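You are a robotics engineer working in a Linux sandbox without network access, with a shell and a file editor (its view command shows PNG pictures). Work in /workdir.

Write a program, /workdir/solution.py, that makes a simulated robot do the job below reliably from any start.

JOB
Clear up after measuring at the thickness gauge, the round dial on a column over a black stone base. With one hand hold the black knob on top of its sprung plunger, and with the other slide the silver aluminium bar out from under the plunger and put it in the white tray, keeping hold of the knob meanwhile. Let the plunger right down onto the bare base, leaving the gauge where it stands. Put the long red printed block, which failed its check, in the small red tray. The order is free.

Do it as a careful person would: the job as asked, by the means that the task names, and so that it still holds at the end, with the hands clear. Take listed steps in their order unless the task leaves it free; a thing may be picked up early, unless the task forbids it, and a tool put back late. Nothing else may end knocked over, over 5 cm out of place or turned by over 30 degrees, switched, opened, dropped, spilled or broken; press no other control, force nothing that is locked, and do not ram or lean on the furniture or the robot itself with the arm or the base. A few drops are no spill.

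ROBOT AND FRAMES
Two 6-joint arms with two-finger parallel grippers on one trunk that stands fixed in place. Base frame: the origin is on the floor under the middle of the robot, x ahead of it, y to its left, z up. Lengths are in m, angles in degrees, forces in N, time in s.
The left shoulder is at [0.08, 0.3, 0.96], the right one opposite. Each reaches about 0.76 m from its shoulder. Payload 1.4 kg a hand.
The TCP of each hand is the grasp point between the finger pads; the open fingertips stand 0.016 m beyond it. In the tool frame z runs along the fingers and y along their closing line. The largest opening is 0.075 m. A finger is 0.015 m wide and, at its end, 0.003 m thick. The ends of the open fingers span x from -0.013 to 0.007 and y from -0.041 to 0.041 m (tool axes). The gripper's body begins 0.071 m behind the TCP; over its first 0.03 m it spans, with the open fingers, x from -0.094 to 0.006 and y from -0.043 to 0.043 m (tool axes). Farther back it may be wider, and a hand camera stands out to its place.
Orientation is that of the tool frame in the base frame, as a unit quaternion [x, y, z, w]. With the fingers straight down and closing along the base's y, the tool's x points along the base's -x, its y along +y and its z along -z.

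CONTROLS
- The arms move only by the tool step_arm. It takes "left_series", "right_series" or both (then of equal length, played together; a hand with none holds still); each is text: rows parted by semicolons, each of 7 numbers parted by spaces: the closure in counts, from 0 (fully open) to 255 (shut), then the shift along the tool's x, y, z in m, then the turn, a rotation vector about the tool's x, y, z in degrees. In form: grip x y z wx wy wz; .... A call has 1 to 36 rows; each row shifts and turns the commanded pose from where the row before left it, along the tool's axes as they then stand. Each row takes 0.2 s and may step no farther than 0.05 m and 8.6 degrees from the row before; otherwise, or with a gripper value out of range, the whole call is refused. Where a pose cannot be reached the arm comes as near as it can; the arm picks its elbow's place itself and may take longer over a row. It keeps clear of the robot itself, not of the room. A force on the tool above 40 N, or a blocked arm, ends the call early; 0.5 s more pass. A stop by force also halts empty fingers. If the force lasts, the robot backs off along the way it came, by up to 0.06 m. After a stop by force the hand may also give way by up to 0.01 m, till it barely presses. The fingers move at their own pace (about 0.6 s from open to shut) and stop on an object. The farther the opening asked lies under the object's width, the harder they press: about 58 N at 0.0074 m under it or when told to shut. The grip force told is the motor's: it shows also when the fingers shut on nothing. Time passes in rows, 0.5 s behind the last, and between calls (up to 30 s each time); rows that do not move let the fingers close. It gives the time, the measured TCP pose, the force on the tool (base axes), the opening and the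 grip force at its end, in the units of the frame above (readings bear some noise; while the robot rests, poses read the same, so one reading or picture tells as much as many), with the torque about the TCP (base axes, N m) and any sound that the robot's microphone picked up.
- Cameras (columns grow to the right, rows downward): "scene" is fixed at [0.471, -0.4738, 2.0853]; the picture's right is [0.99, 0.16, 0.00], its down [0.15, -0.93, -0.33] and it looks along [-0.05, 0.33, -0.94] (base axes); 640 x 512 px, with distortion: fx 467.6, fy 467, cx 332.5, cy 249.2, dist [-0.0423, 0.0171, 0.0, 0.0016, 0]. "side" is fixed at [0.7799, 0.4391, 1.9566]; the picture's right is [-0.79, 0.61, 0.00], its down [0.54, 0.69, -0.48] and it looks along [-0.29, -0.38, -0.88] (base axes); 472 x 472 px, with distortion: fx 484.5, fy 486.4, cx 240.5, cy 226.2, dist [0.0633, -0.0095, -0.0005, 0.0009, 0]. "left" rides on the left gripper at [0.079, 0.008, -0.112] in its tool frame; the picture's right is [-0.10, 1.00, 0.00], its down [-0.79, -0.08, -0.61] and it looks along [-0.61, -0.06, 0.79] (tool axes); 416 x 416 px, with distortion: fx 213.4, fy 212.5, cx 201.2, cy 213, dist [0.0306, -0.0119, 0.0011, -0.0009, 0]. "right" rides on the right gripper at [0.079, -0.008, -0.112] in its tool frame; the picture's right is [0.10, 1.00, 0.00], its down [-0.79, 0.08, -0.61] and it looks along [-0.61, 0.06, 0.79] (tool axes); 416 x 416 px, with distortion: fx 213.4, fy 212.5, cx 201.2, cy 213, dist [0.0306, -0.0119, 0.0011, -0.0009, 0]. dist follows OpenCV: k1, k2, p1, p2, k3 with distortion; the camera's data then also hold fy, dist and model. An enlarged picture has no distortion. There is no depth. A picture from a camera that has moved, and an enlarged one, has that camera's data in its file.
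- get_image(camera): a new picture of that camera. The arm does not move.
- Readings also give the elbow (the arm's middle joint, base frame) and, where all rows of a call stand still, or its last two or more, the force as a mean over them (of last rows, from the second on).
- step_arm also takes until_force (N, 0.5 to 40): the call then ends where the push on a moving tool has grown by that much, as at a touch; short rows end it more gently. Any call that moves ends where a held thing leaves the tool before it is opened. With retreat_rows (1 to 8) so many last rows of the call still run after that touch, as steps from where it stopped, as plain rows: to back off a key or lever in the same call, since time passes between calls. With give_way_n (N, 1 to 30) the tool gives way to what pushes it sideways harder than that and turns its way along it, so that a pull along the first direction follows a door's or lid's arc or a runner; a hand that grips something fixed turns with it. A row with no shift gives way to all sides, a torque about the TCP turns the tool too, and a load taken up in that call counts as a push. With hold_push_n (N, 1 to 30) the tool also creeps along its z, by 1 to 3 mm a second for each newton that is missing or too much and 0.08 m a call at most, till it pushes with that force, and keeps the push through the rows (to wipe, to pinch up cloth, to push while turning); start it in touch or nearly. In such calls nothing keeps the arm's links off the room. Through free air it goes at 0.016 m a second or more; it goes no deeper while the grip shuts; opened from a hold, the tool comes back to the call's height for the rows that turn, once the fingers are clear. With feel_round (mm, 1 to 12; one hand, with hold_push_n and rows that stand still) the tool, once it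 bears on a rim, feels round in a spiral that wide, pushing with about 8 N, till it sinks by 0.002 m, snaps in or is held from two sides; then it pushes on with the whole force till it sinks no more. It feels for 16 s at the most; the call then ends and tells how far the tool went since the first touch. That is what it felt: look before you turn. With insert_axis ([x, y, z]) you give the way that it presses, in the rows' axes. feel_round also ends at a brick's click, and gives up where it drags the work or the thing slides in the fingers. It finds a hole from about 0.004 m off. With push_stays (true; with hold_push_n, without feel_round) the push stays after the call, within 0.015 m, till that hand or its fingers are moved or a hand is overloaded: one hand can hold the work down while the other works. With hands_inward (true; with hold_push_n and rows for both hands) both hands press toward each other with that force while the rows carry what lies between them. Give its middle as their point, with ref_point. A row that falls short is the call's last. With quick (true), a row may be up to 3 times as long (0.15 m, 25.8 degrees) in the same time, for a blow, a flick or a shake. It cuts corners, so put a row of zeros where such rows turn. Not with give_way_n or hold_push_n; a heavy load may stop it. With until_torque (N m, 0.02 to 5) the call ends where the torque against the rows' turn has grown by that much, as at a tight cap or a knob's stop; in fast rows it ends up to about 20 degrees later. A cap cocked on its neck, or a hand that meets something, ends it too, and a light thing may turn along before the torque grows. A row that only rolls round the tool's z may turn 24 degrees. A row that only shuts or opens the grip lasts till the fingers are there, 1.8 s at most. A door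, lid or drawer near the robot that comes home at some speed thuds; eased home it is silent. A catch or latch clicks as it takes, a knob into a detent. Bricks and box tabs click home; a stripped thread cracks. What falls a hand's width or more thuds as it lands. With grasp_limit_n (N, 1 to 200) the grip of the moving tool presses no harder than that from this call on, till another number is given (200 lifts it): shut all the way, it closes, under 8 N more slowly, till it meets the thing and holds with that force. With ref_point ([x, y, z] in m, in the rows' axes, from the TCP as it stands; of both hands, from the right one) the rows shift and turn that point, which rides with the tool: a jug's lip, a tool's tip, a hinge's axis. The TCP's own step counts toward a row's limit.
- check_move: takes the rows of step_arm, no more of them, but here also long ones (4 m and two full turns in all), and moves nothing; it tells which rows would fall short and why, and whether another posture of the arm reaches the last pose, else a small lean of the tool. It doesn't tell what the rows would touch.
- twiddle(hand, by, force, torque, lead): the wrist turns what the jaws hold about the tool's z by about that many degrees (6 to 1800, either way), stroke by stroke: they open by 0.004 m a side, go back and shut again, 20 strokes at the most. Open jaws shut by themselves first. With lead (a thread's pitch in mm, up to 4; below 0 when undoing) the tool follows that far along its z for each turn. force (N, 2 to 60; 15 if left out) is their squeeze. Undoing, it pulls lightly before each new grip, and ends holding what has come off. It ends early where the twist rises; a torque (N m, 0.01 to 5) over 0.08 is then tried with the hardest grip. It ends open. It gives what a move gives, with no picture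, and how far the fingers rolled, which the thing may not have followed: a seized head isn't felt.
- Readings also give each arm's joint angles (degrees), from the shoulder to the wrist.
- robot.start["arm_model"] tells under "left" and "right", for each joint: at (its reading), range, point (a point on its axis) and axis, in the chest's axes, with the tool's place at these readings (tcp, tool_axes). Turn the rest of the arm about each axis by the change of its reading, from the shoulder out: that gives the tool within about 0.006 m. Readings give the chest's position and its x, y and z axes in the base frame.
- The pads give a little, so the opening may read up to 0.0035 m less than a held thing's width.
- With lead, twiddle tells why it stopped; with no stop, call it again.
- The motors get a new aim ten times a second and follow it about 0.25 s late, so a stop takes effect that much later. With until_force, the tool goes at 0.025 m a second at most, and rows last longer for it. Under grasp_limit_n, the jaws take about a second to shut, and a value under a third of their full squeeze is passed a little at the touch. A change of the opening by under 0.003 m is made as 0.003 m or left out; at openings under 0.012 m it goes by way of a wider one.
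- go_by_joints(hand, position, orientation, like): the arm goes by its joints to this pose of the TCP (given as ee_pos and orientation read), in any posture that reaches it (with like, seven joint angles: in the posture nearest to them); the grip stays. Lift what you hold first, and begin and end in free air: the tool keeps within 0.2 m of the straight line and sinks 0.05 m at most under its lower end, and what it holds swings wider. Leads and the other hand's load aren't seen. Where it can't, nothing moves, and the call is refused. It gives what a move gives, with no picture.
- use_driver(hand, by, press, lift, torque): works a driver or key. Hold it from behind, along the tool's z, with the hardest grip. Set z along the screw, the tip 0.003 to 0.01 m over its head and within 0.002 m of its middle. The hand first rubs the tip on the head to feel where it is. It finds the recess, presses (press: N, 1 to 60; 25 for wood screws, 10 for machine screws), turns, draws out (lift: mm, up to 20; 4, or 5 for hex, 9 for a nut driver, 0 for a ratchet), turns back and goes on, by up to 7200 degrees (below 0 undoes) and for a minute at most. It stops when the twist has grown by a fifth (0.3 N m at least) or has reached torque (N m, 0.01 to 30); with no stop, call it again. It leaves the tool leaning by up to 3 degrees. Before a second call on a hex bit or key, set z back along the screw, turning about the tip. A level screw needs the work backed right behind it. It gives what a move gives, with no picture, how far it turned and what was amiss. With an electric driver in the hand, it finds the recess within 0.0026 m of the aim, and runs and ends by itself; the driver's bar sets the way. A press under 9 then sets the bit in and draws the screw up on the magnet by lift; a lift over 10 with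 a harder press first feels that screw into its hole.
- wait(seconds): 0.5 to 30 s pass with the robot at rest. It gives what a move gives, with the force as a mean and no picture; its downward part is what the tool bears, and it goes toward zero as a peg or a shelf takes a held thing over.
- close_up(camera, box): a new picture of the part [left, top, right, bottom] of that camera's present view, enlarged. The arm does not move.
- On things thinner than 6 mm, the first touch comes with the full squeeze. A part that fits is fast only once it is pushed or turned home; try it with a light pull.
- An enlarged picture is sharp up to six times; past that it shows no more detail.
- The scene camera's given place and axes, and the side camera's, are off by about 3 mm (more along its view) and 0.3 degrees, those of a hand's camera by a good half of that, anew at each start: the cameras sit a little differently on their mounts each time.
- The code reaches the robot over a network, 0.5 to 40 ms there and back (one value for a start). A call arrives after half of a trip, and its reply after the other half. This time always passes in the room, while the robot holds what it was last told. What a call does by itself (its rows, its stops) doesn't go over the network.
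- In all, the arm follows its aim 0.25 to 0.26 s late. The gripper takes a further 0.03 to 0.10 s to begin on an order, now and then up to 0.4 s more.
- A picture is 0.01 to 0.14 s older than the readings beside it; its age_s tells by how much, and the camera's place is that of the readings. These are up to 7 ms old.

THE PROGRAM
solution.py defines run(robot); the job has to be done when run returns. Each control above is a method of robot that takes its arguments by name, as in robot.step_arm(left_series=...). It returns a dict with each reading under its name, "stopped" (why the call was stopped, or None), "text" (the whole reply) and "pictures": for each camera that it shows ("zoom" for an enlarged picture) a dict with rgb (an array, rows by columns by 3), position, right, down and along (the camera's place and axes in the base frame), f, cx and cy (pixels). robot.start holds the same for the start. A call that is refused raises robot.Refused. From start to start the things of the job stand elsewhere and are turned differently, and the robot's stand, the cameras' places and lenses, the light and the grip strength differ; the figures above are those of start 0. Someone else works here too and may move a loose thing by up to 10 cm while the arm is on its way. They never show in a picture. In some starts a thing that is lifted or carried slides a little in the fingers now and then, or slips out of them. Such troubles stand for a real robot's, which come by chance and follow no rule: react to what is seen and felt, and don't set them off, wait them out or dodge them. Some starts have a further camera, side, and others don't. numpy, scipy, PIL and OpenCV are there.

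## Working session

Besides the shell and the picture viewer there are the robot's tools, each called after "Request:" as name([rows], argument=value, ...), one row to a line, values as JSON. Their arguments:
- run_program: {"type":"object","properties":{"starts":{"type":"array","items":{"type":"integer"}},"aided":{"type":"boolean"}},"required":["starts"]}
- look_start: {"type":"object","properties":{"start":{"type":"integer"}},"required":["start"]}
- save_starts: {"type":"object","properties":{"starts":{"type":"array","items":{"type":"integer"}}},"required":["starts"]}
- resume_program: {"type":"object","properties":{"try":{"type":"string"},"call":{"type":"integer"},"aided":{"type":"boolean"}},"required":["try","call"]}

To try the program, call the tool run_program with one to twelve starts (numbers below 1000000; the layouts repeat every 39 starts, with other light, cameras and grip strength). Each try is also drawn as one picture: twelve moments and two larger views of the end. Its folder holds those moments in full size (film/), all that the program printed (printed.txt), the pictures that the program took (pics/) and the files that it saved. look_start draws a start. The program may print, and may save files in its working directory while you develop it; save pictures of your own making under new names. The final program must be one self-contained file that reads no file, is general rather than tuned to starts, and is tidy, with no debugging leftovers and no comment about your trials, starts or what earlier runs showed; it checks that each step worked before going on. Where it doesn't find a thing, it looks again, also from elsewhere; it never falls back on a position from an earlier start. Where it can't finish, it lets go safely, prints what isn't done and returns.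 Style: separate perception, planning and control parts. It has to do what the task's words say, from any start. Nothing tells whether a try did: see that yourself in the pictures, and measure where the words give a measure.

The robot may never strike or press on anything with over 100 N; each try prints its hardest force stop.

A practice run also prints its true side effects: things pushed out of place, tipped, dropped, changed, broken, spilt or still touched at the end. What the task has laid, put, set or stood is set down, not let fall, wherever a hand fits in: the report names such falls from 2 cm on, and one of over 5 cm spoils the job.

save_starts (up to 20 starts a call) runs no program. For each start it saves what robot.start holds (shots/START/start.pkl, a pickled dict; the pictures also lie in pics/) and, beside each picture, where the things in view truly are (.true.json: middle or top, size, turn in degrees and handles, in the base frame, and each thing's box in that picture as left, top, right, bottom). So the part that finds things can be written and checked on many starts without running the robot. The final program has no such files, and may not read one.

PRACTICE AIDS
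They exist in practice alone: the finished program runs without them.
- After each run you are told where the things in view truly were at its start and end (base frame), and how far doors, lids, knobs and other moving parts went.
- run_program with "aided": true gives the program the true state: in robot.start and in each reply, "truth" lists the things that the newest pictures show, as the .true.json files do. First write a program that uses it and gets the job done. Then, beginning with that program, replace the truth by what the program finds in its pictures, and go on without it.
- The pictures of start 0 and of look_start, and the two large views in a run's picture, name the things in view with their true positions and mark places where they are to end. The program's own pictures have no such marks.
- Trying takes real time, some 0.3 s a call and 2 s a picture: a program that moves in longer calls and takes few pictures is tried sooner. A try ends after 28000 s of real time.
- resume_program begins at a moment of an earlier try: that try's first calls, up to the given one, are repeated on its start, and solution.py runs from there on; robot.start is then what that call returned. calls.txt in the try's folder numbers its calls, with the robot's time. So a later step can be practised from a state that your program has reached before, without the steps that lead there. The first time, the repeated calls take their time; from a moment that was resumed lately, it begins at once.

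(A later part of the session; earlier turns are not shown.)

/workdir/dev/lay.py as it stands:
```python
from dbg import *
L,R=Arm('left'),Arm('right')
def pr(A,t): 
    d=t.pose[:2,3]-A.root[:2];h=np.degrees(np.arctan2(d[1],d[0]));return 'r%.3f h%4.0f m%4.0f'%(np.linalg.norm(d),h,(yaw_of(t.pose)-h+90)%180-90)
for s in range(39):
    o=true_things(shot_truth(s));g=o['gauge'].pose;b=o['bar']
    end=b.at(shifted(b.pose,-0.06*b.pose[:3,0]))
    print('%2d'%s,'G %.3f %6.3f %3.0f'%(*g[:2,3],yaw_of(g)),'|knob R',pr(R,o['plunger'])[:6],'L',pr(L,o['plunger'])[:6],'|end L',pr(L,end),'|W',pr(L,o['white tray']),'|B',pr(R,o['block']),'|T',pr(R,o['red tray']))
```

```bash
cd /workdir/dev; cat src/20_picture.py src/25_search.py hooks.py fv.py dbg.py
```

```text
# ======================================================================================
# Perception: pictures, and fitting the shapes to the edges in them
# ======================================================================================

FAINT = 0.012                      # slope of log brightness per pixel that half counts as an edge


def sample(image, uv):
    """Bilinear values of an image at a two-dimensional array of pixel positions."""
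    return cv2.remap(image, uv.astype(np.float32), None, cv2.INTER_LINEAR)


class Picture:
    """An undistorted picture with its camera."""

    def __init__(self, data):
        self.rgb = np.asarray(data["rgb"])
        self.eye = np.array(data["position"], float)
        self.axes = np.array([data["right"], data["down"], data["along"]], float)
        self.f = data["f"]
        self.centre = np.array([data["cx"], data["cy"]]) - 0.5
        self.size = np.array(self.rgb.shape[1::-1])
        self.covered = np.zeros(self.rgb.shape[:2], np.uint8)
        self._slopes, self._fields = None, {}

    def move(self, T):
        self.eye, self.axes = apply(T, self.eye), self.axes @ T[:3, :3].T

    def depth(self, points):
        return (points - self.eye) @ self.axes[2]

    def project(self, points):
        own = (points - self.eye) @ self.axes.T
        return self.centre + self.f * own[..., :2] / np.maximum(own[..., 2:], 0.01)

    def on_level(self, uv, z):
        """The points at height z that show at these pixels."""
        uv = np.asarray(uv, float)
        rays = (uv - self.centre) / self.f @ self.axes[:2] + self.axes[2]
        return self.eye + rays * (z - self.eye[2]) / rays[..., 2:]

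    def fill(self, mask, points, value=1):
        """Paints the convex hull of some points."""
        hull = cv2.convexHull(np.round(self.project(points)).astype(np.int32))
        cv2.fillConvexPoly(mask, hull, value)

    def shows(self, points, border=3):
        """Which points lie in the picture and are not covered by the robot."""
        uv = np.round(self.project(points)).astype(int)
        inside = (uv >= border).all(1) & (uv < self.size - border).all(1) & (self.depth(points) > 0.02)
        uv = np.clip(uv, 0, self.size - 1)
        return inside & (self.covered[uv[:, 1], uv[:, 0]] == 0)

    @property
    def slopes(self):
        """Slopes of each colour's log brightness along the columns and along the rows."""
        if self._slopes is None:
            level = cv2.GaussianBlur(np.log(self.rgb.astype(np.float32) + 25), (0, 0), 0.8)
            self._slopes = [cv2.Sobel(level, -1, 1 - k, k, scale=0.125) for k in (0, 1)]
        return self._slopes

    def edge_field(self, blur):
        """Thinned edges as blurred vectors of doubled angle; plain texture averages out in it."""
        if not self._fields:
            gx, gy = self.slopes
            doubled = np.dstack([(gx * gx - gy * gy).mean(2), (2 * gx * gy).mean(2)])
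            doubled = cv2.GaussianBlur(doubled, (0, 0), 0.7)
            power = np.linalg.norm(doubled, axis=2) + 1e-12
            angle = np.arctan2(doubled[..., 1], doubled[..., 0]) / 2
            grid = np.dstack(np.meshgrid(*map(np.arange, self.size)))
            across = np.dstack([np.cos(angle), np.sin(angle)])
            crest = (power >= sample(power, grid + across)) & (power >= sample(power, grid - across))
            self._fields[0] = doubled * (crest / (power + FAINT ** 2))[..., None]
        if blur not in self._fields:
            self._fields[blur] = cv2.GaussianBlur(self._fields[0], (0, 0), blur) * np.float32(2.5 * blur)
        return self._fields[blur]

    def edges_across(self, uv, normals, reach):
        """Offsets and strengths (0 to 1) of the edges that cross short lines along the normals."""
        offsets = np.arange(-reach, reach + 0.1, 0.5)
        tangents = normals[:, ::-1] * (1, -1)
        line = uv[:, None] + offsets[:, None] * normals[:, None]
        gx, gy = (sum(sample(g, line + k * tangents[:, None]) for k in (-1.5, 0, 1.5)) / 3 for g in self.slopes)
        nx, ny = normals[:, 0, None, None], normals[:, 1, None, None]
        across = np.sqrt(((gx * nx + gy * ny) ** 2).mean(2))
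        lengthwise = np.sqrt(((gx * ny - gy * nx) ** 2).mean(2))
        before, here, after = across[:, :-2], across[:, 1:-1], across[:, 2:]
        power = np.maximum(here - 1.5 * lengthwise[:, 1:-1], 0) ** 2
        strength = power / (power + FAINT ** 2) * ((here >= before) & (here > after))
        fine = 0.25 * (after - before) / np.maximum(2 * here - before - after, 1e-9)
        return offsets[1:-1] + np.clip(fine, -0.25, 0.25), strength


class Freedoms:
    """Ways in which some of the fitted things may move together. Each row of twists is a
    shift (m) and a rotation vector (degrees) about the pivot, as large as is to be expected."""

    def __init__(self, members, pivot, twists):
        self.members, self.pivot, self.twists = list(members), np.asarray(pivot), np.atleast_2d(twists)

    def motion(self, amounts):
        twist = amounts @ self.twists
        rotation = turn(twist[3:], 1)
        return pose(rotation, self.pivot - rotation @ self.pivot + twist[:3])

    def velocities(self, points):
        return self.twists[:, :3] + np.cross(np.radians(self.twists[:, 3:]), (points - self.pivot)[:, None])


def sliding(members, pivot, spread, spread_yaw):
    """The freedoms of things that lie on a level surface."""
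    return Freedoms(members, pivot, np.diag([spread, spread, 0, 0, 0, spread_yaw])[[0, 1, 5]])


def floating(members, pivot, spread, spread_turn):
    return Freedoms(members, pivot, np.diag([spread] * 3 + [spread_turn] * 3))


class Fit:
    """Moves things within their freedoms until their edges lie on those of a picture.
    Afterwards .things holds them as found, .seen how many points of each one's edges are in
    view, and .support which share of these the picture bears out."""

    def __init__(self, picture, things, freedoms, blockers=()):
        self.picture, self.start, self.freedoms, self.blockers = picture, things, freedoms, list(blockers)
        ends = np.cumsum([0] + [len(group.twists) for group in freedoms])
        self.slices = [slice(a, b) for a, b in zip(ends, ends[1:])]
        self.amounts, self.certainty = np.zeros(ends[-1]), np.eye(ends[-1])
        self.things, self.score = things, 0.0
        self.support, self.seen = np.zeros(len(things)), np.zeros(len(things), int)

    def placed(self, amounts):
        poses = [thing.pose for thing in self.start]
        for group, part in zip(self.freedoms, self.slices):
            motion = group.motion(amounts[part])
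            for k in group.members:
                poses[k] = motion @ poses[k]
        return [thing.at(T) for thing, T in zip(self.start, poses)]

    def linearised(self, amounts, spacing):
        """Visible edge points: pixel, normal, owner, and the pixel's change with each amount."""
        picture, things = self.picture, self.placed(amounts)
        parts = [thing.edges(picture.eye, spacing * max(picture.depth(thing.middle), 0.08) / picture.f)
                 for thing in things]
        points, directions = (np.vstack(column) for column in zip(*parts))
        owner = np.repeat(np.arange(len(things)), [len(part[0]) for part in parts])
        uv = picture.project(points)
        tangents = (picture.project(points + 1e-4 * directions) - uv) * (picture.depth(points) / picture.f)[:, None]
        length = np.linalg.norm(tangents, axis=1)
        keep = picture.shows(points) & (length > 0.25e-4)
        for thing in things + self.blockers:
            keep[keep] = ~thing.hides(picture.eye, points[keep])
        points, uv, owner = points[keep], uv[keep], owner[keep]
        normals = (tangents[keep] / length[keep, None])[:, ::-1] * (1, -1)
        change = np.zeros((len(uv), 2, len(amounts)))
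        for group, part in zip(self.freedoms, self.slices):
            own = np.isin(owner, group.members)
            nudged = picture.project(points[own, None] + 0.01 * group.velocities(points[own]))
            change[own, :, part] = (nudged - uv[own, None]).transpose(0, 2, 1) / 0.01
        return uv, normals, owner, change

    def guesses(self, count):
        """The best few amounts from a random search that narrows over ever sharper edges."""
        uv, normals, _, change = self.linearised(self.amounts, 7)
        if len(uv) < 10:
            return []
        random = np.random.default_rng(0)
        pick = random.permutation(len(uv))[:220]
        uv, normals, change = uv[pick], normals[pick], change[pick]
        doubled = np.stack([normals[:, 0] ** 2 - normals[:, 1] ** 2, 2 * normals[:, 0] * normals[:, 1]], 1)
        across = np.einsum("ni,nik->nk", normals, change)
        stiffness, ways = np.linalg.eigh(across.T @ across / len(uv))
        pixels = np.sqrt(np.maximum(stiffness, 1e-9))
        flat = change.reshape(-1, len(self.amounts)).T.astype(np.float32)

        def rate(amounts, blur):
            at = uv.astype(np.float32) + (amounts.astype(np.float32) @ flat).reshape(len(amounts), -1, 2)
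            value = np.einsum("mni,ni->m", sample(self.picture.edge_field(blur), at), doubled) / len(uv)
            return value - 0.004 * (amounts ** 2).sum(1)

        def best(amounts, blur, most):
            order = amounts[np.argsort(-rate(amounts, blur))[:1500]]
            kept = []
            while len(order) and len(kept) < most:
                kept.append(order[0])
                order = order[np.linalg.norm((order - order[0]) @ ways * pixels, axis=1) > blur]
            return np.array(kept)

        blurs = [blur for blur in (8, 5, 3, 2, 1.5) if blur <= max(pixels.max() / 2, 2)]
        kept = best(1.3 * random.standard_normal((8000, len(self.amounts))), blurs[0], 80)
        for blur, most in zip(np.repeat(blurs, 2), itertools.chain((60, 40, 30), itertools.repeat(20))):
            steps = random.standard_normal((4000, len(self.amounts))) * np.minimum(0.6 * blur / pixels, 0.6)
            kept = best(np.vstack([kept, kept[np.arange(4000) % len(kept)] + steps @ ways.T]), blur, most)
        return kept[:count]

    def refined(self, amounts, widths):
        """A copy whose edges are drawn onto the picture's, counting those within a narrowing width."""
        result = Fit(self.picture, self.start, self.freedoms, self.blockers)
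        for width in widths:
            uv, normals, owner, change = self.linearised(amounts, 4)
            if len(uv) < 10:
                return result
            offsets, strength = self.picture.edges_across(uv, normals, np.ceil(3 * width + 1))
            across = np.einsum("ni,nik->nk", normals, change)
            step = np.zeros(len(amounts))
            for _ in range(4):
                near = strength * np.exp(-0.5 * ((offsets - (across @ step)[:, None]) / width) ** 2)
                total = near.sum(1)
                aim = (near * offsets).sum(1) / (total + 1e-9)
                weighted = across.T * (total / (total + 0.25)) * 0.1 / width ** 2
                certainty = weighted @ across + np.eye(len(step))
                step = np.linalg.solve(certainty, weighted @ aim - amounts)
            amounts = amounts + step
        found = near.max(1)
        result.amounts, result.certainty, result.things = amounts, certainty, self.placed(amounts)
        result.seen = np.bincount(owner, minlength=len(self.start))
        result.support = np.bincount(owner, found, len(self.start)) / np.maximum(result.seen, 1)
        result.score = found.sum() / (len(found) + 10) - 0.003 * amounts @ amounts
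        return result

    def solved(self, tries=5):
        results = [self.refined(guess, (3, 2, 1.3)) for guess in [self.amounts, *self.guesses(tries)]]
        return self.refined(max(results, key=lambda result: result.score).amounts, (1.3, 1.0, 1.0))


# ======================================================================================
# Perception: where in a picture a thing may be
# ======================================================================================

MAP_CORNER, MAP_CELLS, MAP_STEP = np.array([0.2, -0.96]), (360, 850), 0.002
SEARCH_RADIUS = 0.82               # from the nearer shoulder


def likeness(rgb, colour):
    """How well each pixel goes with a colour, from 0 to 1. Glare may lighten black and red."""
    r, g, b = np.moveaxis(rgb.astype(np.float32) + 6, -1, 0)
    if colour == "red":
        return np.clip(((r - g - np.abs(g - b)) / (r + g) - 0.04) / 0.08, 0, 1)
    lightness = (r + g + b) / np.percentile(r + g + b, 70)
    greyness = np.clip((np.minimum(np.minimum(r, g), b) / np.maximum(np.maximum(r, g), b) - 0.55) / 0.15, 0, 1)
    return greyness * (np.clip(1.5 - lightness, 0.5, 1) if colour == "black" else np.clip(lightness / 0.2 - 1, 0, 1))


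def colour_share(picture, thing, in_front=()):
    """How well the middle of a thing's place in a picture goes with its colour."""
    mask = np.zeros_like(picture.covered)
    picture.fill(mask, thing.middle + 0.8 * (thing.corners() - thing.middle))
    for other in in_front:
        picture.fill(mask, other.corners(), 0)
    mask = (mask > 0) & (picture.covered == 0)
    return likeness(picture.rgb, thing.colour)[mask].mean() if mask.any() else 0.0


def rectangles(picture, thing, height, count):
    """Poses on the bench at which the picture shows the thing's footprint at the given height."""
    cells = np.dstack(np.meshgrid(*map(np.arange, MAP_CELLS)))
    ground = np.dstack([MAP_CORNER + MAP_STEP * cells, np.full(cells.shape[:2], BENCH + height)])
    uv = picture.project(ground)
    visible = picture.shows(ground.reshape(-1, 3)).reshape(cells.shape[:2])
    view = Picture(dict(rgb=sample(picture.rgb, uv), position=Z, right=X, down=Y, along=Z, f=1, cx=0, cy=0))
    field = view.edge_field(1.5) * visible[..., None]
    half = thing.size[:2] / 2
    coloured = sample(likeness(picture.rgb, thing.colour), uv) * visible
    weight = np.minimum(cv2.blur(coloured, (int(2 * half[1] / MAP_STEP),) * 2) / 0.7, 1)
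    weight *= np.hypot(ground[..., 0] - 0.08, np.abs(ground[..., 1]) - 0.3) < SEARCH_RADIUS

    outline = along_outline(*half, 0.003, 0, MAP_STEP)
    reach = int(np.hypot(*half) / MAP_STEP) + 2
    best, best_yaw = np.zeros_like(coloured), np.zeros_like(coloured)
    for yaw in np.arange(-90, 90, 90 / int(reach * 0.6)):
        points, directions = (part @ turn(Z, yaw).T for part in np.hsplit(outline, 2))
        column, row = np.round(points[:, :2] / MAP_STEP + reach).astype(int).T
        angle = 2 * np.arctan2(directions[:, 0], -directions[:, 1])
        kernel = np.zeros((2 * reach + 1, 2 * reach + 1, 2), np.float32)
        np.add.at(kernel, (row, column), np.stack([np.cos(angle), np.sin(angle)], 1) / len(outline))
        match = sum(cv2.filter2D(field[..., k], -1, kernel[..., k]) for k in (0, 1))
        best_yaw[match > best] = yaw
        best = np.maximum(best, match)

    best *= weight
    found = []
    while len(found) < count and best.max() > 0.08:
        row, column = np.unravel_index(best.argmax(), best.shape)
        found.append(standing(*ground[row, column, :2], best_yaw[row, column]))
        cv2.circle(best, (int(column), int(row)), 4, 0, -1)
    return found


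def candidates(picture, thing, count):
    """The likeliest few places of a thing on the bench."""
    rated = []
    for T in rectangles(picture, thing, min(thing.size[2], STONE), 80):
        fit = Fit(picture, [thing.at(T)], [sliding([0], T[:3, 3], 0.005, 3)])
        fit = fit.refined(fit.amounts, (1.5, 1.0))
        rated.append((fit.score * min(colour_share(picture, fit.things[0]) / 0.7, 1), fit.things[0]))
    best = []
    for _, found in sorted(rated, key=lambda pair: -pair[0]):
        if all(apart(found.pose, other.pose)[0] > 0.025 for other in best):
            best.append(found)
    return best[:count]




# ---------------- dev hooks
import pickle,time,traceback
np.set_printoptions(precision=4,suppress=True,linewidth=200)
_L={'follow':[],'fits':[],'pic':None,'n':0,'rig':None,'truth':None}
_F=open('log.txt','w');_print=print
def print(*a,**k):
    k.pop('file',None);_print(*a,file=_F,**k);_F.flush()
def _wrap(cls,name,after=None,before=None):
    old=getattr(cls,name)
    def new(self,*a,**k):
        if before: before(self,*a,**k)
        r=old(self,*a,**k)
        if after: after(self,r,*a,**k)
        return r
    setattr(cls,name,new)
def _t(): return '%6.1f'%_L['rig'].readings['t']
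def _nm(a): return ','.join(getattr(x,'name',getattr(x,'side','')) for x in a if hasattr(x,'name') or hasattr(x,'side'))
class _Px:
    def __init__(s,r): s._r=r
    def __getattr__(s,n): return getattr(s._r,n)
    def close_up(s,**k):
        r=s._r.close_up(**k);t=r.get('truth')
        if isinstance(t,dict): t=t.get('things',t)
        _L['truth']=t;_L['cam']=k['camera'];return r
def _rig(self,r,robot): _L['rig']=self;self.robot=_Px(robot)
_wrap(Rig,'__init__',_rig)
def _step(self,r,**k):
    ex=[f'{a}: {b}' for a,b in self.readings.items() if a=='stopped' and b or 'reach' in a or 'sound' in a or 'hear' in a]
    if r or ex: print(_t(),'  !!',r,ex)
_wrap(Rig,'step',_step)
def _fol(self,r,post):
    _L['follow'].append((self.side,_L['rig'].readings['t'],np.array(post),self.joints,self.way,self.sag.copy(),self.order,self.closure,_L['rig'].readings[self.side+'_contact_force']))
_wrap(Hand,'follow',_fol)
def _set0(self,*a,**k): _L['n']=len(_L['follow']);_L['m']=difference(self.pose,a[0])[0]
def _set(self,r,goal,w,*a,**k):
    if len(_L['follow'])>_L['n']: print(_t(),'   settle',self.side[0],len(_L['follow'])-_L['n'],np.round(1000*_L['m'],1),'->',np.round(1000*difference(self.pose,goal)[0],1),'%.1f'%self.miss(goal,w))
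_wrap(Hand,'settle',_set,_set0)
def _cr0(self,goal,*a,**k): _L['c']=(len(_L['follow']),self.pose[:3,3],goal)
def _cr(self,r,goal,*a,**k):
    n,p,g=_L['c'];d=g[:3,3]-p;d/=np.linalg.norm(d)+1e-9;P=np.array([self.arm.tool(f[3])[:3,3]-p for f in _L['follow'][n:]]);off=P-np.outer(P@d,d)
    print(_t(),'   creep',self.side[0],len(P),'len %.0f'%(1000*np.linalg.norm(g[:3,3]-p)),'off',np.round(1000*np.linalg.norm(off,axis=1),1),'F',_L['rig'].readings[self.side+'_contact_force'])
_wrap(Hand,'creep',_cr,_cr0)
def _grip(self,r,*a): print(_t(),'   grip',self.side[0],a,'%.1f'%(1000*self.opening),_L['rig'].readings[self.side+'_grip_force'])
_wrap(Hand,'shut',_grip)
def _sol(self,r,*a):
    p=self.picture;_L['last']=r
    uv=r.linearised(r.amounts,4)[0]
    im=p.rgb[:,:,::-1].copy();im[p.covered>0]=(im[p.covered>0]*0.8+np.array([50,20,0])).astype(np.uint8)
    for u,v in uv: cv2.circle(im,(int(u*16),int(v*16)),10,(0,255,0),-1,cv2.LINE_AA,4)
    k=len(_L['fits']);cv2.putText(im,f'{k} {_t()} {r.things[0].name} {r.support[0]:.2f}',(4,16),0,0.55,(255,0,255),2)
    cv2.imwrite(f'fit{k:03d}.jpg',im)
    _L['fits'].append(dict(t=_L['rig'].readings['t'],rgb=cv2.imencode('.png',p.rgb)[1],cov=cv2.imencode('.png',p.covered)[1],eye=p.eye,axes=p.axes,f=p.f,centre=p.centre,start=[(t.name,t.pose) for t in self.start],end=[(t.name,t.pose) for t in r.things],fr=[(g.members,g.pivot,g.twists) for g in self.freedoms],bl=[(t.name,t.pose) for t in self.blockers],support=r.support,seen=r.seen,truth=_L['truth'],cam=_L['cam'],hands={n:(h.pose,h.read_pose,h.joints,h.opening) for n,h in _L['rig'].hands.items()}))
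_wrap(Fit,'solved',_sol)
def _lk0(self,hand,*a,**k): _L['p0']=hand.pose
def _lk(self,r,hand,*kinds,**k):
    F=_L['last'];sh,sp=difference(_L['p0'],hand.pose)
    print(_t(),f'  look#{len(_L["fits"])-1}',hand.side[0],_nm(kinds),len(r),np.round(F.support,2),F.seen,'corr',np.round(sh*1000,1),np.round(sp,1),'own',np.round(F.amounts[:-6],1))
_wrap(Eyes,'look',_lk,_lk0)
def _ex(self,r,cam,g): print(_t(),f'  examine#{len(_L["fits"])-1}',cam,g.name,'%.2f'%r[1],np.round(r[0][0].middle,3),'%.0f'%yaw_of(r[0][0].pose),np.round(_L['last'].support,2))
_wrap(Eyes,'examine',_ex)
def _mm(self,r,hand): print(_t(),'  mount',hand.side,'%.2f'%_L['last'].score,None if hand.calibration.mount is None else np.round(1000*hand.calibration.mount[:3,3],1))
_wrap(Eyes,'measure_mount',_mm)
for _n in [n for n in vars(Worker) if not n.startswith('_') and n not in('space','travel','look','check_load','run','fallen','check_knob','plunger_rest','withdraw','choose_end')]:
    _wrap(Worker,_n,None,(lambda n:lambda self,*a,**k:print(_t(),n,self.hand.side[0],_nm(a)))(_n))
_rp=Job.report
def _rep(self,what,sb):
    if sb: _print('NOT DONE',what,sb)
    return _rp(self,what,sb)
Job.report=_rep
def _wf(name,show):
    old=globals()[name]
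    def new(*a,**k):
        r=old(*a,**k)
        if r is not None and (type(r) is not tuple or r[0] is not None): print(_t(),'   plan',name,show(r))
        return r
    globals()[name]=new
_g=lambda g:'w%.0f o%.0f hp%s x%.0f'%(g.width*1e3,g.opening*1e3,np.round(heading_and_pitch(g.tool)),1e3*apply(g.tool,PAD)[0])
_wf('choose_grasp',_g);_wf('end_grasp',lambda r:_g(r[0])+' c%.1f'%r[1])
_si=Setback.__init__
def _sb(self,*a): print(_t(),'SETBACK',*a);_print(_t(),str(a[0])[:90]);Exception.__init__(self,*a)
Setback.__init__=_sb
_run=run
def run(robot):
    t=time.time()
    try: _run(robot)
    except Exception as e: traceback.print_exc(file=_F);_print('CRASH',repr(e))
    finally:
        pickle.dump({k:_L[k] for k in('follow','fits')},open('log.pkl','wb'));print('real %.0f s, cpu %.0f'%(time.time()-t,time.process_time()))
import sys,cv2,numpy as np,glob
sys.path.insert(0,'/workdir/dev')
d=sys.argv[1];size=int(sys.argv[2]);ks=sys.argv[3:]
d=sorted(glob.glob('/workdir/runs/'+d+'*'))[-1]
ims=[cv2.imread(f'{d}/fit{int(k):03d}.jpg') for k in ks]
ims=[cv2.resize(i,None,fx=size/i.shape[0],fy=size/i.shape[0],interpolation=cv2.INTER_AREA) for i in ims]
cols=max(1,1500//max(i.shape[1] for i in ims));w=max(i.shape[1] for i in ims)
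ims=[np.pad(i,((0,size-i.shape[0]),(0,w-i.shape[1]),(0,0))) for i in ims];cols=min(cols,len(ims))
while len(ims)%cols: ims.append(0*ims[0])
cv2.imwrite('/workdir/view/a.png',np.vstack([np.hstack(ims[i:i+cols]) for i in range(0,len(ims),cols)]))
import sys,json,glob,pickle,time,os
import numpy as np,cv2
np.set_printoptions(precision=4,suppress=True,linewidth=170)
def source(upto='99'):
    return ''.join(open(f).read() for f in sorted(glob.glob('/workdir/dev/src/*.py')) if os.path.basename(f)[:2]<=upto)
exec(compile(source(),'solution_src','exec'),globals())
def loadpic(f):
    f=f.rsplit('.',1)[0] if f.endswith(('.png','.json')) else f
    d=json.load(open(f+'.json'));d['rgb']=cv2.imread(f+'.png')[:,:,::-1].copy();return Picture(d)
def draw(pic,things,blockers=(),scale=2,im=None,col=(0,255,0)):
    if im is None:
        im=pic.rgb[:,:,::-1].copy();im[pic.covered>0]=(im[pic.covered>0]*0.7+np.array([70,30,0])).astype(np.uint8)
        im=cv2.resize(im,None,fx=scale,fy=scale,interpolation=cv2.INTER_CUBIC)
    if things:
        uv=Fit(pic,things,[],blockers).linearised(np.zeros(0),4)[0]
        for u,v in (uv+0.5)*scale-0.5: cv2.circle(im,(int(round(u*16)),int(round(v*16))),int(8*scale),col,-1,cv2.LINE_AA,4)
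    return im
def grid(ims,cols,out,size=None):
    if size: ims=[cv2.resize(i,None,fx=size/max(i.shape[:2]),fy=size/max(i.shape[:2]),interpolation=cv2.INTER_AREA) for i in ims]
    h=max(i.shape[0] for i in ims);w=max(i.shape[1] for i in ims)
    ims=[np.pad(i,((0,h-i.shape[0]),(0,w-i.shape[1]),(0,0))) for i in ims]
    while len(ims)%cols: ims.append(np.zeros_like(ims[0]))
    cv2.imwrite(out,np.vstack([np.hstack(ims[i:i+cols]) for i in range(0,len(ims),cols)]))
def shot_truth(s):
    T={}
    for f in glob.glob(f'/workdir/shots/{s%39}/pics/*.true.json'):
        for t in json.load(open(f))['things']: T[t['name']]=t
    return T
def true_things(T):
    b=T['profile offcut'];k=T['thickness gauge lifting knob'];yaw=b['yaw']+90
    g=np.array(k['centre'])-turn(Z,yaw)@[PLUNGER_X,0,0] if 'thickness gauge' not in T else T['thickness gauge']['centre']
    G=standing(g[0],g[1],yaw)
    o={'gauge':GAUGE.at(G),'plunger':PLUNGER.at(G@pose(place=(PLUNGER_X,0,STONE+k['now']))),'bar':BAR.at(standing(*b['centre'][:2],b['yaw'],b['foot_top_z'][0]))}
    for n,th,dy in(('flake tray',WHITE_TRAY,90),('rough printed block',BLOCK,90),('red parts tray',RED_TRAY,0)):
        o[th.name]=th.at(standing(*T[n]['centre'][:2],T[n]['yaw']+dy))
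    return o
KINDS={k.name:k for k in(GAUGE,PLUNGER,BAR,BLOCK,WHITE_TRAY,RED_TRAY,FINGERS)}
def runlog(n):
    d=sorted(glob.glob('/workdir/runs/'+n+'*'))[-1];return pickle.load(open(d+'/log.pkl','rb'))
def fitpic(e):
    p=Picture(dict(rgb=cv2.imdecode(e['rgb'],1),position=e['eye'],right=e['axes'][0],down=e['axes'][1],along=e['axes'][2],f=e['f'],cx=e['centre'][0]+.5,cy=e['centre'][1]+.5));p.covered=cv2.imdecode(e['cov'],0);return p
th_=lambda l:[KINDS[n].at(T) for n,T in l]
def gam(im,g=0.6): return (255*(im/255.)**g).astype(np.uint8)
TN={'gauge':'thickness gauge','plunger':'thickness gauge lifting knob','bar':'profile offcut','white tray':'flake tray','block':'rough printed block','red tray':'red parts tray'}
def tru(e,name):
    for t in e['truth'] or []:
        if t['name']==TN[name]: return t
def refit(e,sub={}):
    g=lambda l:[sub.get(n,KINDS.get(n)).at(T) for n,T in l]
    return Fit(fitpic(e),g(e['start']),[Freedoms(*f) for f in e['fr']],g(e['bl'])).solved()
```

```bash
cd /workdir; ls runs | tail -20; cut -c1-200 runs/011_start155/log.txt | sed -n 1,140p
```

```text
005_start5
006_start8
007_start8
008_start0
008_start12
008_start3
008_start8
009_start8
010_start0
010_start12
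010_start3
010_start8
011_start118
011_start122
011_start126
011_start136
011_start144
011_start149
011_start153
011_start155
   4.3 locate r gauge
   4.3   examine#0 scene gauge 0.78 [ 0.574 -0.023  0.975] 0 [0.78 0.64 0.75]
   4.3   examine#1 scene red tray 0.69 [ 0.688 -0.376  0.873] -20 [0.69]
   4.3   examine#3 scene block 0.72 [ 0.716 -0.265  0.872] 51 [0.37]
   4.3   examine#4 scene white tray 0.86 [0.659 0.283 0.88 ] 11 [0.86]
   4.3 put r block,red tray
   4.3 locate r red tray
   4.3   examine#5 scene red tray 0.69 [ 0.688 -0.376  0.873] -20 [0.69]
   4.3 locate r block
   4.3   examine#7 scene block 0.72 [ 0.716 -0.265  0.872] 51 [0.34]
   4.3 pick r block,red tray
   4.3    plan choose_grasp w40 o75 hp[-20.  39.] x-19
  15.8 view r block
  18.9   mount right 0.75 [ 1.5 -0.9  3.2]
  18.9   look#9 r block 1 [0.76] [246] corr [-7.7 -1.8 -6.2] [-0.2  3.1 -0.6] own [-0.1  0.  -0.1]
  18.9   examine#10 side red tray 0.72 [ 0.69  -0.372  0.873] -21 [0.72]
  18.9    plan choose_grasp w40 o75 hp[-20.  39.] x-19
  22.6   look#11 r block 1 [0.77] [339] corr [ 1.3 -1.9 -1.7] [-0.4 -0.4 -0. ] own [-0.1  0.1 -0. ]
  22.6 align r block
  23.8    settle r 1 [-1.6  3.3 -2.9] -> [0.  1.1 2.1] 0.9
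  23.8   look#12 r block 1 [0.73] [372] corr [-0.2  0.1 -0.3] [-0.1  0.  -0. ] own [ 0. -0.  0.]
  23.8 descend r 
  27.8    settle r 2 [-1.9 -0.4 -3.1] -> [-2.5 -0.3 -0.4] 0.8
  27.8    creep r 4 len 13 off [1.1 2.  2.2 2.6] F [-4.0, 1.1, -0.4]
  29.6    settle r 1 [ 1.4 -0.7  4.4] -> [-2.7 -0.1 -2.5] 0.8
  29.6    creep r 2 len 7 off [0.9 1.7] F [15.3, -2.3, 0.5]
  29.6 take r block
  32.0    grip r (40,) 39.7 35.5
  33.9 lay r red tray
  37.5   look#14 r red tray 1 [0.62 0.92] [378  96] corr [-0.6  3.5 -1.7] [-0.2 -0.4  0.3] own [-1.  -0.1  0.9  0.1  0.4 -0.1  0.2 -0.4 -0.1]
  37.5 align r red tray
  39.2    creep r 1 len 6 off [4.5] F [9.9, -0.3, 2.2]
  41.1    settle r 2 [-1.6 -0.5 -4.2] -> [ 0.9 -0.  -1.2] 0.6
  41.1   look#15 r red tray 1 [0.62 0.9 ] [417 101] corr [1.  0.1 1.4] [-0.1 -0.2  0.1] own [ 0.   0.2  0.3 -0.  -0.   0.1 -0.  -0.  -0. ]
  41.1 descend r 
  43.3    creep r 2 len 11 off [0.3 0.4] F [8.0, -0.1, 1.0]
  46.1    settle r 1 [ 1.3  0.8 -3.4] -> [ 0.9  0.9 -0.7] 0.7
  46.1    creep r 3 len 11 off [1.9 1.4 1.2] F [-10.5, 1.5, -1.6]
  48.0    creep r 2 len 13 off [0.4 1.2] F [-15.3, 1.5, -2.3]
  48.0 let_go r 
  50.8    creep r 2 len 12 off [2.8 2.7] F [-2.2, 0.1, -2.2]
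  52.1 sees_inside r block,red tray
  52.1   look#16 r red tray,block 2 [0.65 0.91] [418 203] corr [-3.   1.8 -0.7] [ 0.3  0.4 -0.8] own [-1.2  0.3 -0.1 -0.  -0.  -1.9  1.3 -0.8  2.7]
  52.1 stand_down l 
  52.1 stand_down r 
  52.1    plan end_grasp w20 o40 hp[ 0. 30.] x-48 c2.9
  52.1    plan end_grasp w20 o40 hp[180.  38.] x48 c1.5
  52.1 locate r gauge
  52.1   examine#17 scene gauge 0.79 [ 0.574 -0.023  0.975] -0 [0.79 0.62 0.75]
  52.1 locate l white tray
  52.1   examine#18 scene white tray 0.85 [0.659 0.283 0.88 ] 11 [0.85]
  52.1 hold_knob r 
  58.1 view r gauge,plunger,bar
  62.7   look#19 r gauge,plunger,bar 3 [0.67 0.63 0.68] [360  94 212] corr [ 1.1 -3.6  0.5] [ 0.1 -1.1 -0.2] own [ 0.1  0.   0.2 -0.1  0.1  0.4 -0.4]
  65.2   look#20 r gauge,plunger 2 [0.72 0.58] [235  93] corr [ 1.8  1.6 -0. ] [-0.6 -0.   0.2] own [ 0.1 -0.2 -0.2  0. ]
  67.7   look#21 r gauge,plunger 2 [0.65 0.7 ] [268 126] corr [-0.5  1.5  0.5] [-0.2 -0.1  0.1] own [-0.2  0.1 -0.3  0. ]
  67.7 align r gauge,plunger
  69.9    settle r 2 [ 2.5 -1.   1.3] -> [ 0.1  0.4 -1.4] 0.9
  69.9   look#22 r gauge,plunger 2 [0.67 0.72] [270 134] corr [ 0.  -0.1 -0.1] [-0.1  0.  -0.1] own [-0.1  0.   0.   0.1]
  75.0    grip r (20,) 21.4 16.2
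  75.0 reach_for_bar l 
  75.0    plan end_grasp w20 o40 hp[180.  38.] x48 c1.5
  76.5 view l gauge,bar,plunger
  80.1   mount left 0.78 [-0.5 -0.4 -1. ]
  80.1   look#24 l gauge,bar,plunger 3 [0.59 0.59 0.45] [328 234  72] corr [-3.8 -1.5  8.3] [ 1.1 -5.4 -1.7] own [ 0.1 -0.2 -0.2 -0.3  0.7 -0.1 -0.5]
  80.1    plan end_grasp w20 o40 hp[180.  34.] x40 c2.3
  84.5 close_in l 
  84.5   look#25 l gauge,bar,plunger 0 [0.28 0.2  0.14] [346  30  73] corr [0. 0. 0.] [0. 0. 0.] own [-0.2  0.1  0.6 -0.1 -0.3 -0.2 -0.5]
  84.5 SETBACK the gauge is not where it was
  84.5 recover l 
  84.5 SETBACK the left arm has no free way
  84.5 recover r 
  84.5 reach_for_bar l 
  84.5    plan end_grasp w20 o40 hp[180.  34.] x40 c2.3
  86.6 view l gauge,bar,plunger
  88.4   look#26 l gauge,bar,plunger 0 [0.17 0.41 0.14] [405 235  65] corr [0. 0. 0.] [0. 0. 0.] own [ 0.   0.2  0.6  0.1 -0.2  0.2  0.8]
  88.4 SETBACK the gauge is not where it was
  88.4 recover l 
  88.4 recover r 
  88.4 reach_for_bar l 
  88.4    plan end_grasp w20 o40 hp[180.  34.] x40 c2.3
  90.2 view l gauge,bar,plunger
  91.4   look#27 l gauge,bar,plunger 3 [0.72 0.67 0.66] [383 217  60] corr [-1.8 -2.4 -2.2] [-0.2 -0.3 -0.4] own [ 0.1  0.2  0.3 -0.1  0.2  0.1 -0.1]
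  91.4    plan end_grasp w20 o40 hp[180.  34.] x40 c2.3
  95.2 close_in l 
  95.2   look#28 l gauge,bar,plunger 0 [0.27 0.52 0.22] [346  30  62] corr [0. 0. 0.] [0. 0. 0.] own [-0.1 -0.4 -0.7 -0.2 -0.3 -0.5 -0.6]
  95.2 SETBACK the gauge is not where it was
  95.2 recover l 
  98.0 recover r 
  98.0 reach_for_bar l 
  98.0    plan end_grasp w20 o40 hp[180.  34.] x40 c2.3
  99.5 view l gauge,bar,plunger
 101.5   look#29 l gauge,bar,plunger 0 [0.11 0.56 0.35] [360 264  85] corr [0. 0. 0.] [0. 0. 0.] own [-0.2  0.6  0.6 -0.2  0.1 -0.2  0.6]
 101.5 SETBACK the gauge is not where it was
 101.5 recover l 
 101.5 recover r 
 101.5 reach_for_bar l 
 101.5    plan end_grasp w20 o40 hp[180.  34.] x40 c2.3
 103.2 view l gauge,bar,plunger
 104.4   look#30 l gauge,bar,plunger 3 [0.57 0.45 0.73] [356 180  46] corr [-17.3   6.7 -26.5] [2.  5.1 0.6] own [ 0.   0.2 -0.2 -0.   0.3 -0.1 -0.1]
 104.4    plan end_grasp w20 o40 hp[180.  26.] x20 c3.0
 109.5 close_in l 
 109.5   look#31 l gauge,bar,plunger 0 [0.25 0.11 0.39] [352  31  33] corr [0. 0. 0.] [0. 0. 0.] own [-0.  -0.  -0.2  0.  -0.4 -0.5 -0.2]
 109.5 SETBACK the gauge is not where it was
 109.5 recover l 
 112.8 recover r 
 112.8 reach_for_bar l 
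 112.8    plan end_grasp w20 o40 hp[180.  26.] x20 c3.0
 114.2 view l gauge,bar,plunger
 116.4   look#32 l gauge,bar,plunger 3 [0.69 0.41 0.46] [372  79  58] corr [-10.    1.5  -9.3] [-0.3  1.6 -0.7] own [-0.  -0.1  0.2 -0.2  0.6 -0.3  0.1]
 116.4    plan end_grasp w20 o40 hp[180.  26.] x20 c3.4
 120.3 close_in l 
 120.3   look#33 l gauge,bar,plunger 0 [0.14 0.14 0.16] [276  24  52] corr [0. 0. 0.] [0. 0. 0.] own [ 0.  -0.1 -0.1  0.5 -0.4 -0.6  0.2]
 120.3 SETBACK the gauge is not where it was
 120.3 recover l 
 120.3 SETBACK the left arm has no free way
 120.3 recover r 
 120.3 reach_for_bar l 
 120.3    plan end_grasp w20 o40 hp[180.  26.] x20 c3.4
 122.1 view l gauge,bar,plunger
 124.1   look#34 l gauge,bar,plunger 3 [0.67 0.55 0.6 ] [371  66  48] corr [ -4.9  -1.6 -14.9] [ 0.4  1.1 -0.3] own [-0.  -0.1 -0.  -0.2  0.2  0.1  0. ]
 124.1    plan end_grasp w20 o40 hp[180.  24.] x12 c4.2
 128.2 close_in l 
 128.2   look#35 l gauge,bar,plunger 0 [0.17 0.04 0.13] [256  21  29] corr [0. 0. 0.] [0. 0. 0.] own [-0.1 -0.  -0.  -0.  -0.8 -0.1 -0.2]
 128.2 SETBACK the gauge is not where it was
 128.2 recover l 
 128.2 SETBACK the left arm has no free way
 128.2 recover r 
Not done: putting the bar in the white tray, because the gauge is not where it was.
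 128.2 stand_down l 
 128.2 stand_down r 
 128.2 lower_plunger r 
 128.2 move_plunger r 
 132.4    settle r 3 [ 0.3 -0.4 -5.6] -> [-0.2 -0.1 -4.2] 2.1
 132.4    creep r 4 len 5 off [0.2 0.4 0.6 0.4] F [-1.2, 0.2, 2.7]
 132.4 leave_knob r 
 136.0   look#36 r gauge,plunger 2 [0.65 0.64] [222  83] corr [ 0.3 -1.5  0.7] [ 0.2  0.1 -0.2] own [ 0.4 -0.   0.5 -0.1]
 136.0 park l 
 136.0 SETBACK the left arm has no free way
 136.0 recover l 
```

```bash
cd /workdir/dev; export OMP_NUM_THREADS=1 OPENBLAS_NUM_THREADS=1; python lay.py
```

```text
 0 G 0.530 -0.020   0 |knob R r0.519 L r0.542 |end L r0.508 h -29 m -61 |W r0.495 h   1 m  74 |B r0.434 h  -3 m  86 |T r0.559 h -20 m -49
 1 G 0.580  0.030   0 |knob R r0.588 L r0.557 |end L r0.531 h -22 m -68 |W r0.516 h  -1 m  18 |B r0.597 h  20 m -65 |T r0.667 h   2 m -69
 2 G 0.530 -0.020   0 |knob R r0.519 L r0.542 |end L r0.508 h -29 m -61 |W r0.543 h -11 m  -1 |B r0.567 h   3 m  -2 |T r0.564 h -11 m -53
 3 G 0.530 -0.020   0 |knob R r0.519 L r0.542 |end L r0.508 h -29 m -61 |W r0.494 h  -5 m  34 |B r0.617 h   5 m -88 |T r0.478 h  -9 m  13
 4 G 0.580 -0.320   0 |knob R r0.487 L r0.788 |end L r0.738 h -48 m -42 |W r0.783 h -35 m -78 |B r0.631 h -27 m   9 |T r0.696 h -36 m  36
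 5 G 0.530  0.080   0 |knob R r0.579 L r0.489 |end L r0.467 h -19 m -71 |W r0.503 h   0 m  63 |B r0.507 h   3 m  87 |T r0.424 h  -3 m  -3
 6 G 0.530  0.080   0 |knob R r0.579 L r0.489 |end L r0.467 h -19 m -71 |W r0.502 h  -3 m  81 |B r0.500 h  26 m  22 |T r0.548 h -10 m  61
 7 G 0.530 -0.370   0 |knob R r0.443 L r0.800 |end L r0.745 h -54 m -36 |W r0.790 h -41 m -52 |B r0.673 h -26 m -28 |T r0.681 h -38 m  54
 8 G 0.530  0.030   0 |knob R r0.548 L r0.514 |end L r0.485 h -24 m -66 |W r0.531 h  -8 m  37 |B r0.489 h  16 m  -0 |T r0.532 h  -9 m -60
 9 G 0.530  0.030   0 |knob R r0.548 L r0.514 |end L r0.485 h -24 m -66 |W r0.540 h  -6 m  67 |B r0.538 h  10 m  60 |T r0.510 h -19 m  36
10 G 0.537 -0.354 -45 |knob R r0.455 L r0.777 |end L r0.774 h -49 m -86 |W r0.897 h -37 m  22 |B r0.364 h -39 m  55 |T r0.512 h -50 m  34
11 G 0.530  0.030   0 |knob R r0.548 L r0.514 |end L r0.485 h -24 m -66 |W r0.576 h  -9 m  66 |B r0.586 h  21 m -64 |T r0.518 h -11 m -67
12 G 0.530  0.030   0 |knob R r0.548 L r0.514 |end L r0.485 h -24 m -66 |W r0.579 h   5 m   7 |B r0.493 h  10 m  80 |T r0.485 h  -7 m   1
13 G 0.679 -0.424 -45 |knob R r0.604 L r0.920 |end L r0.922 h -45 m -90 |W r0.941 h -35 m  16 |B r0.519 h -48 m  -1 |T r0.665 h -48 m   1
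14 G 0.530 -0.020   0 |knob R r0.519 L r0.542 |end L r0.508 h -29 m -61 |W r0.465 h   2 m  13 |B r0.526 h  10 m  -2 |T r0.528 h -19 m   6
15 G 0.530  0.080   0 |knob R r0.579 L r0.489 |end L r0.467 h -19 m -71 |W r0.473 h  10 m -32 |B r0.620 h  20 m -80 |T r0.487 h  -3 m -72
16 G 0.580  0.080   0 |knob R r0.618 L r0.534 |end L r0.514 h -17 m -73 |W r0.506 h  12 m   5 |B r0.528 h  12 m  37 |T r0.645 h   9 m  68
17 G 0.630 -0.370   0 |knob R r0.542 L r0.859 |end L r0.809 h -48 m -42 |W r0.704 h -32 m  41 |B r0.739 h -29 m -38 |T r0.690 h -40 m -23
18 G 0.530  0.030   0 |knob R r0.548 L r0.514 |end L r0.485 h -24 m -66 |W r0.631 h -10 m -82 |B r0.520 h  16 m -58 |T r0.551 h   4 m -61
19 G 0.530 -0.020   0 |knob R r0.519 L r0.542 |end L r0.508 h -29 m -61 |W r0.526 h  -7 m  13 |B r0.588 h  -5 m  79 |T r0.550 h   6 m   9
20 G 0.530  0.030   0 |knob R r0.548 L r0.514 |end L r0.485 h -24 m -66 |W r0.506 h  10 m  69 |B r0.481 h   7 m  51 |T r0.473 h  -6 m  62
21 G 0.530  0.030   0 |knob R r0.548 L r0.514 |end L r0.485 h -24 m -66 |W r0.506 h  12 m  -5 |B r0.637 h  14 m  -3 |T r0.610 h  -2 m -18
22 G 0.580  0.030   0 |knob R r0.588 L r0.557 |end L r0.531 h -22 m -68 |W r0.620 h   7 m  21 |B r0.521 h  15 m   8 |T r0.594 h -11 m -43
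23 G 0.580  0.030   0 |knob R r0.588 L r0.557 |end L r0.531 h -22 m -68 |W r0.585 h   7 m  87 |B r0.595 h   8 m  16 |T r0.645 h  -7 m  -5
24 G 0.580  0.030   0 |knob R r0.588 L r0.557 |end L r0.531 h -22 m -68 |W r0.564 h  -8 m  61 |B r0.561 h  15 m -11 |T r0.613 h -12 m -23
25 G 0.530  0.030   0 |knob R r0.548 L r0.514 |end L r0.485 h -24 m -66 |W r0.484 h   5 m  29 |B r0.448 h  17 m  50 |T r0.582 h   4 m -11
26 G 0.530 -0.020   0 |knob R r0.519 L r0.542 |end L r0.508 h -29 m -61 |W r0.459 h  -2 m  64 |B r0.527 h   9 m -68 |T r0.569 h -10 m  -6
27 G 0.580  0.030   0 |knob R r0.588 L r0.557 |end L r0.531 h -22 m -68 |W r0.556 h  -1 m  41 |B r0.536 h   8 m   5 |T r0.626 h -12 m -44
28 G 0.530 -0.020   0 |knob R r0.519 L r0.542 |end L r0.508 h -29 m -61 |W r0.519 h   1 m  -9 |B r0.495 h   9 m -85 |T r0.564 h -12 m -84
29 G 0.530  0.080   0 |knob R r0.579 L r0.489 |end L r0.467 h -19 m -71 |W r0.601 h  -5 m  34 |B r0.534 h  17 m -29 |T r0.549 h  -5 m  -3
30 G 0.608 -0.283 -45 |knob R r0.526 L r0.767 |end L r0.774 h -42 m  87 |W r0.819 h -29 m  22 |B r0.518 h -25 m  68 |T r0.410 h -52 m  43
31 G 0.530  0.030   0 |knob R r0.548 L r0.514 |end L r0.485 h -24 m -66 |W r0.484 h   0 m  15 |B r0.424 h  -3 m -73 |T r0.546 h  -1 m  13
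32 G 0.580 -0.320   0 |knob R r0.487 L r0.788 |end L r0.738 h -48 m -42 |W r0.647 h -32 m  53 |B r0.538 h -23 m -30 |T r0.718 h -35 m  59
33 G 0.530  0.030   0 |knob R r0.548 L r0.514 |end L r0.485 h -24 m -66 |W r0.566 h  -4 m -25 |B r0.465 h   2 m -59 |T r0.543 h -13 m -53
34 G 0.530 -0.020   0 |knob R r0.519 L r0.542 |end L r0.508 h -29 m -61 |W r0.561 h  -2 m -76 |B r0.564 h  12 m  62 |T r0.563 h  -8 m  68
35 G 0.580  0.080   0 |knob R r0.618 L r0.534 |end L r0.514 h -17 m -73 |W r0.494 h  -8 m -75 |B r0.493 h  11 m -74 |T r0.563 h -12 m -77
36 G 0.580  0.080   0 |knob R r0.618 L r0.534 |end L r0.514 h -17 m -73 |W r0.629 h  11 m  -8 |B r0.679 h  10 m -40 |T r0.599 h  -1 m -64
37 G 0.530  0.030   0 |knob R r0.548 L r0.514 |end L r0.485 h -24 m -66 |W r0.489 h  11 m  10 |B r0.512 h  16 m -29 |T r0.478 h -19 m  33
38 G 0.580 -0.020   0 |knob R r0.562 L r0.583 |end L r0.552 h -27 m -63 |W r0.605 h  -1 m  12 |B r0.663 h   3 m  47 |T r0.637 h  -6 m -14
```

```bash
cd /workdir/dev; python fv.py 011_start155 490 24 25 26 27 29 30
```

```text
(no output)
```

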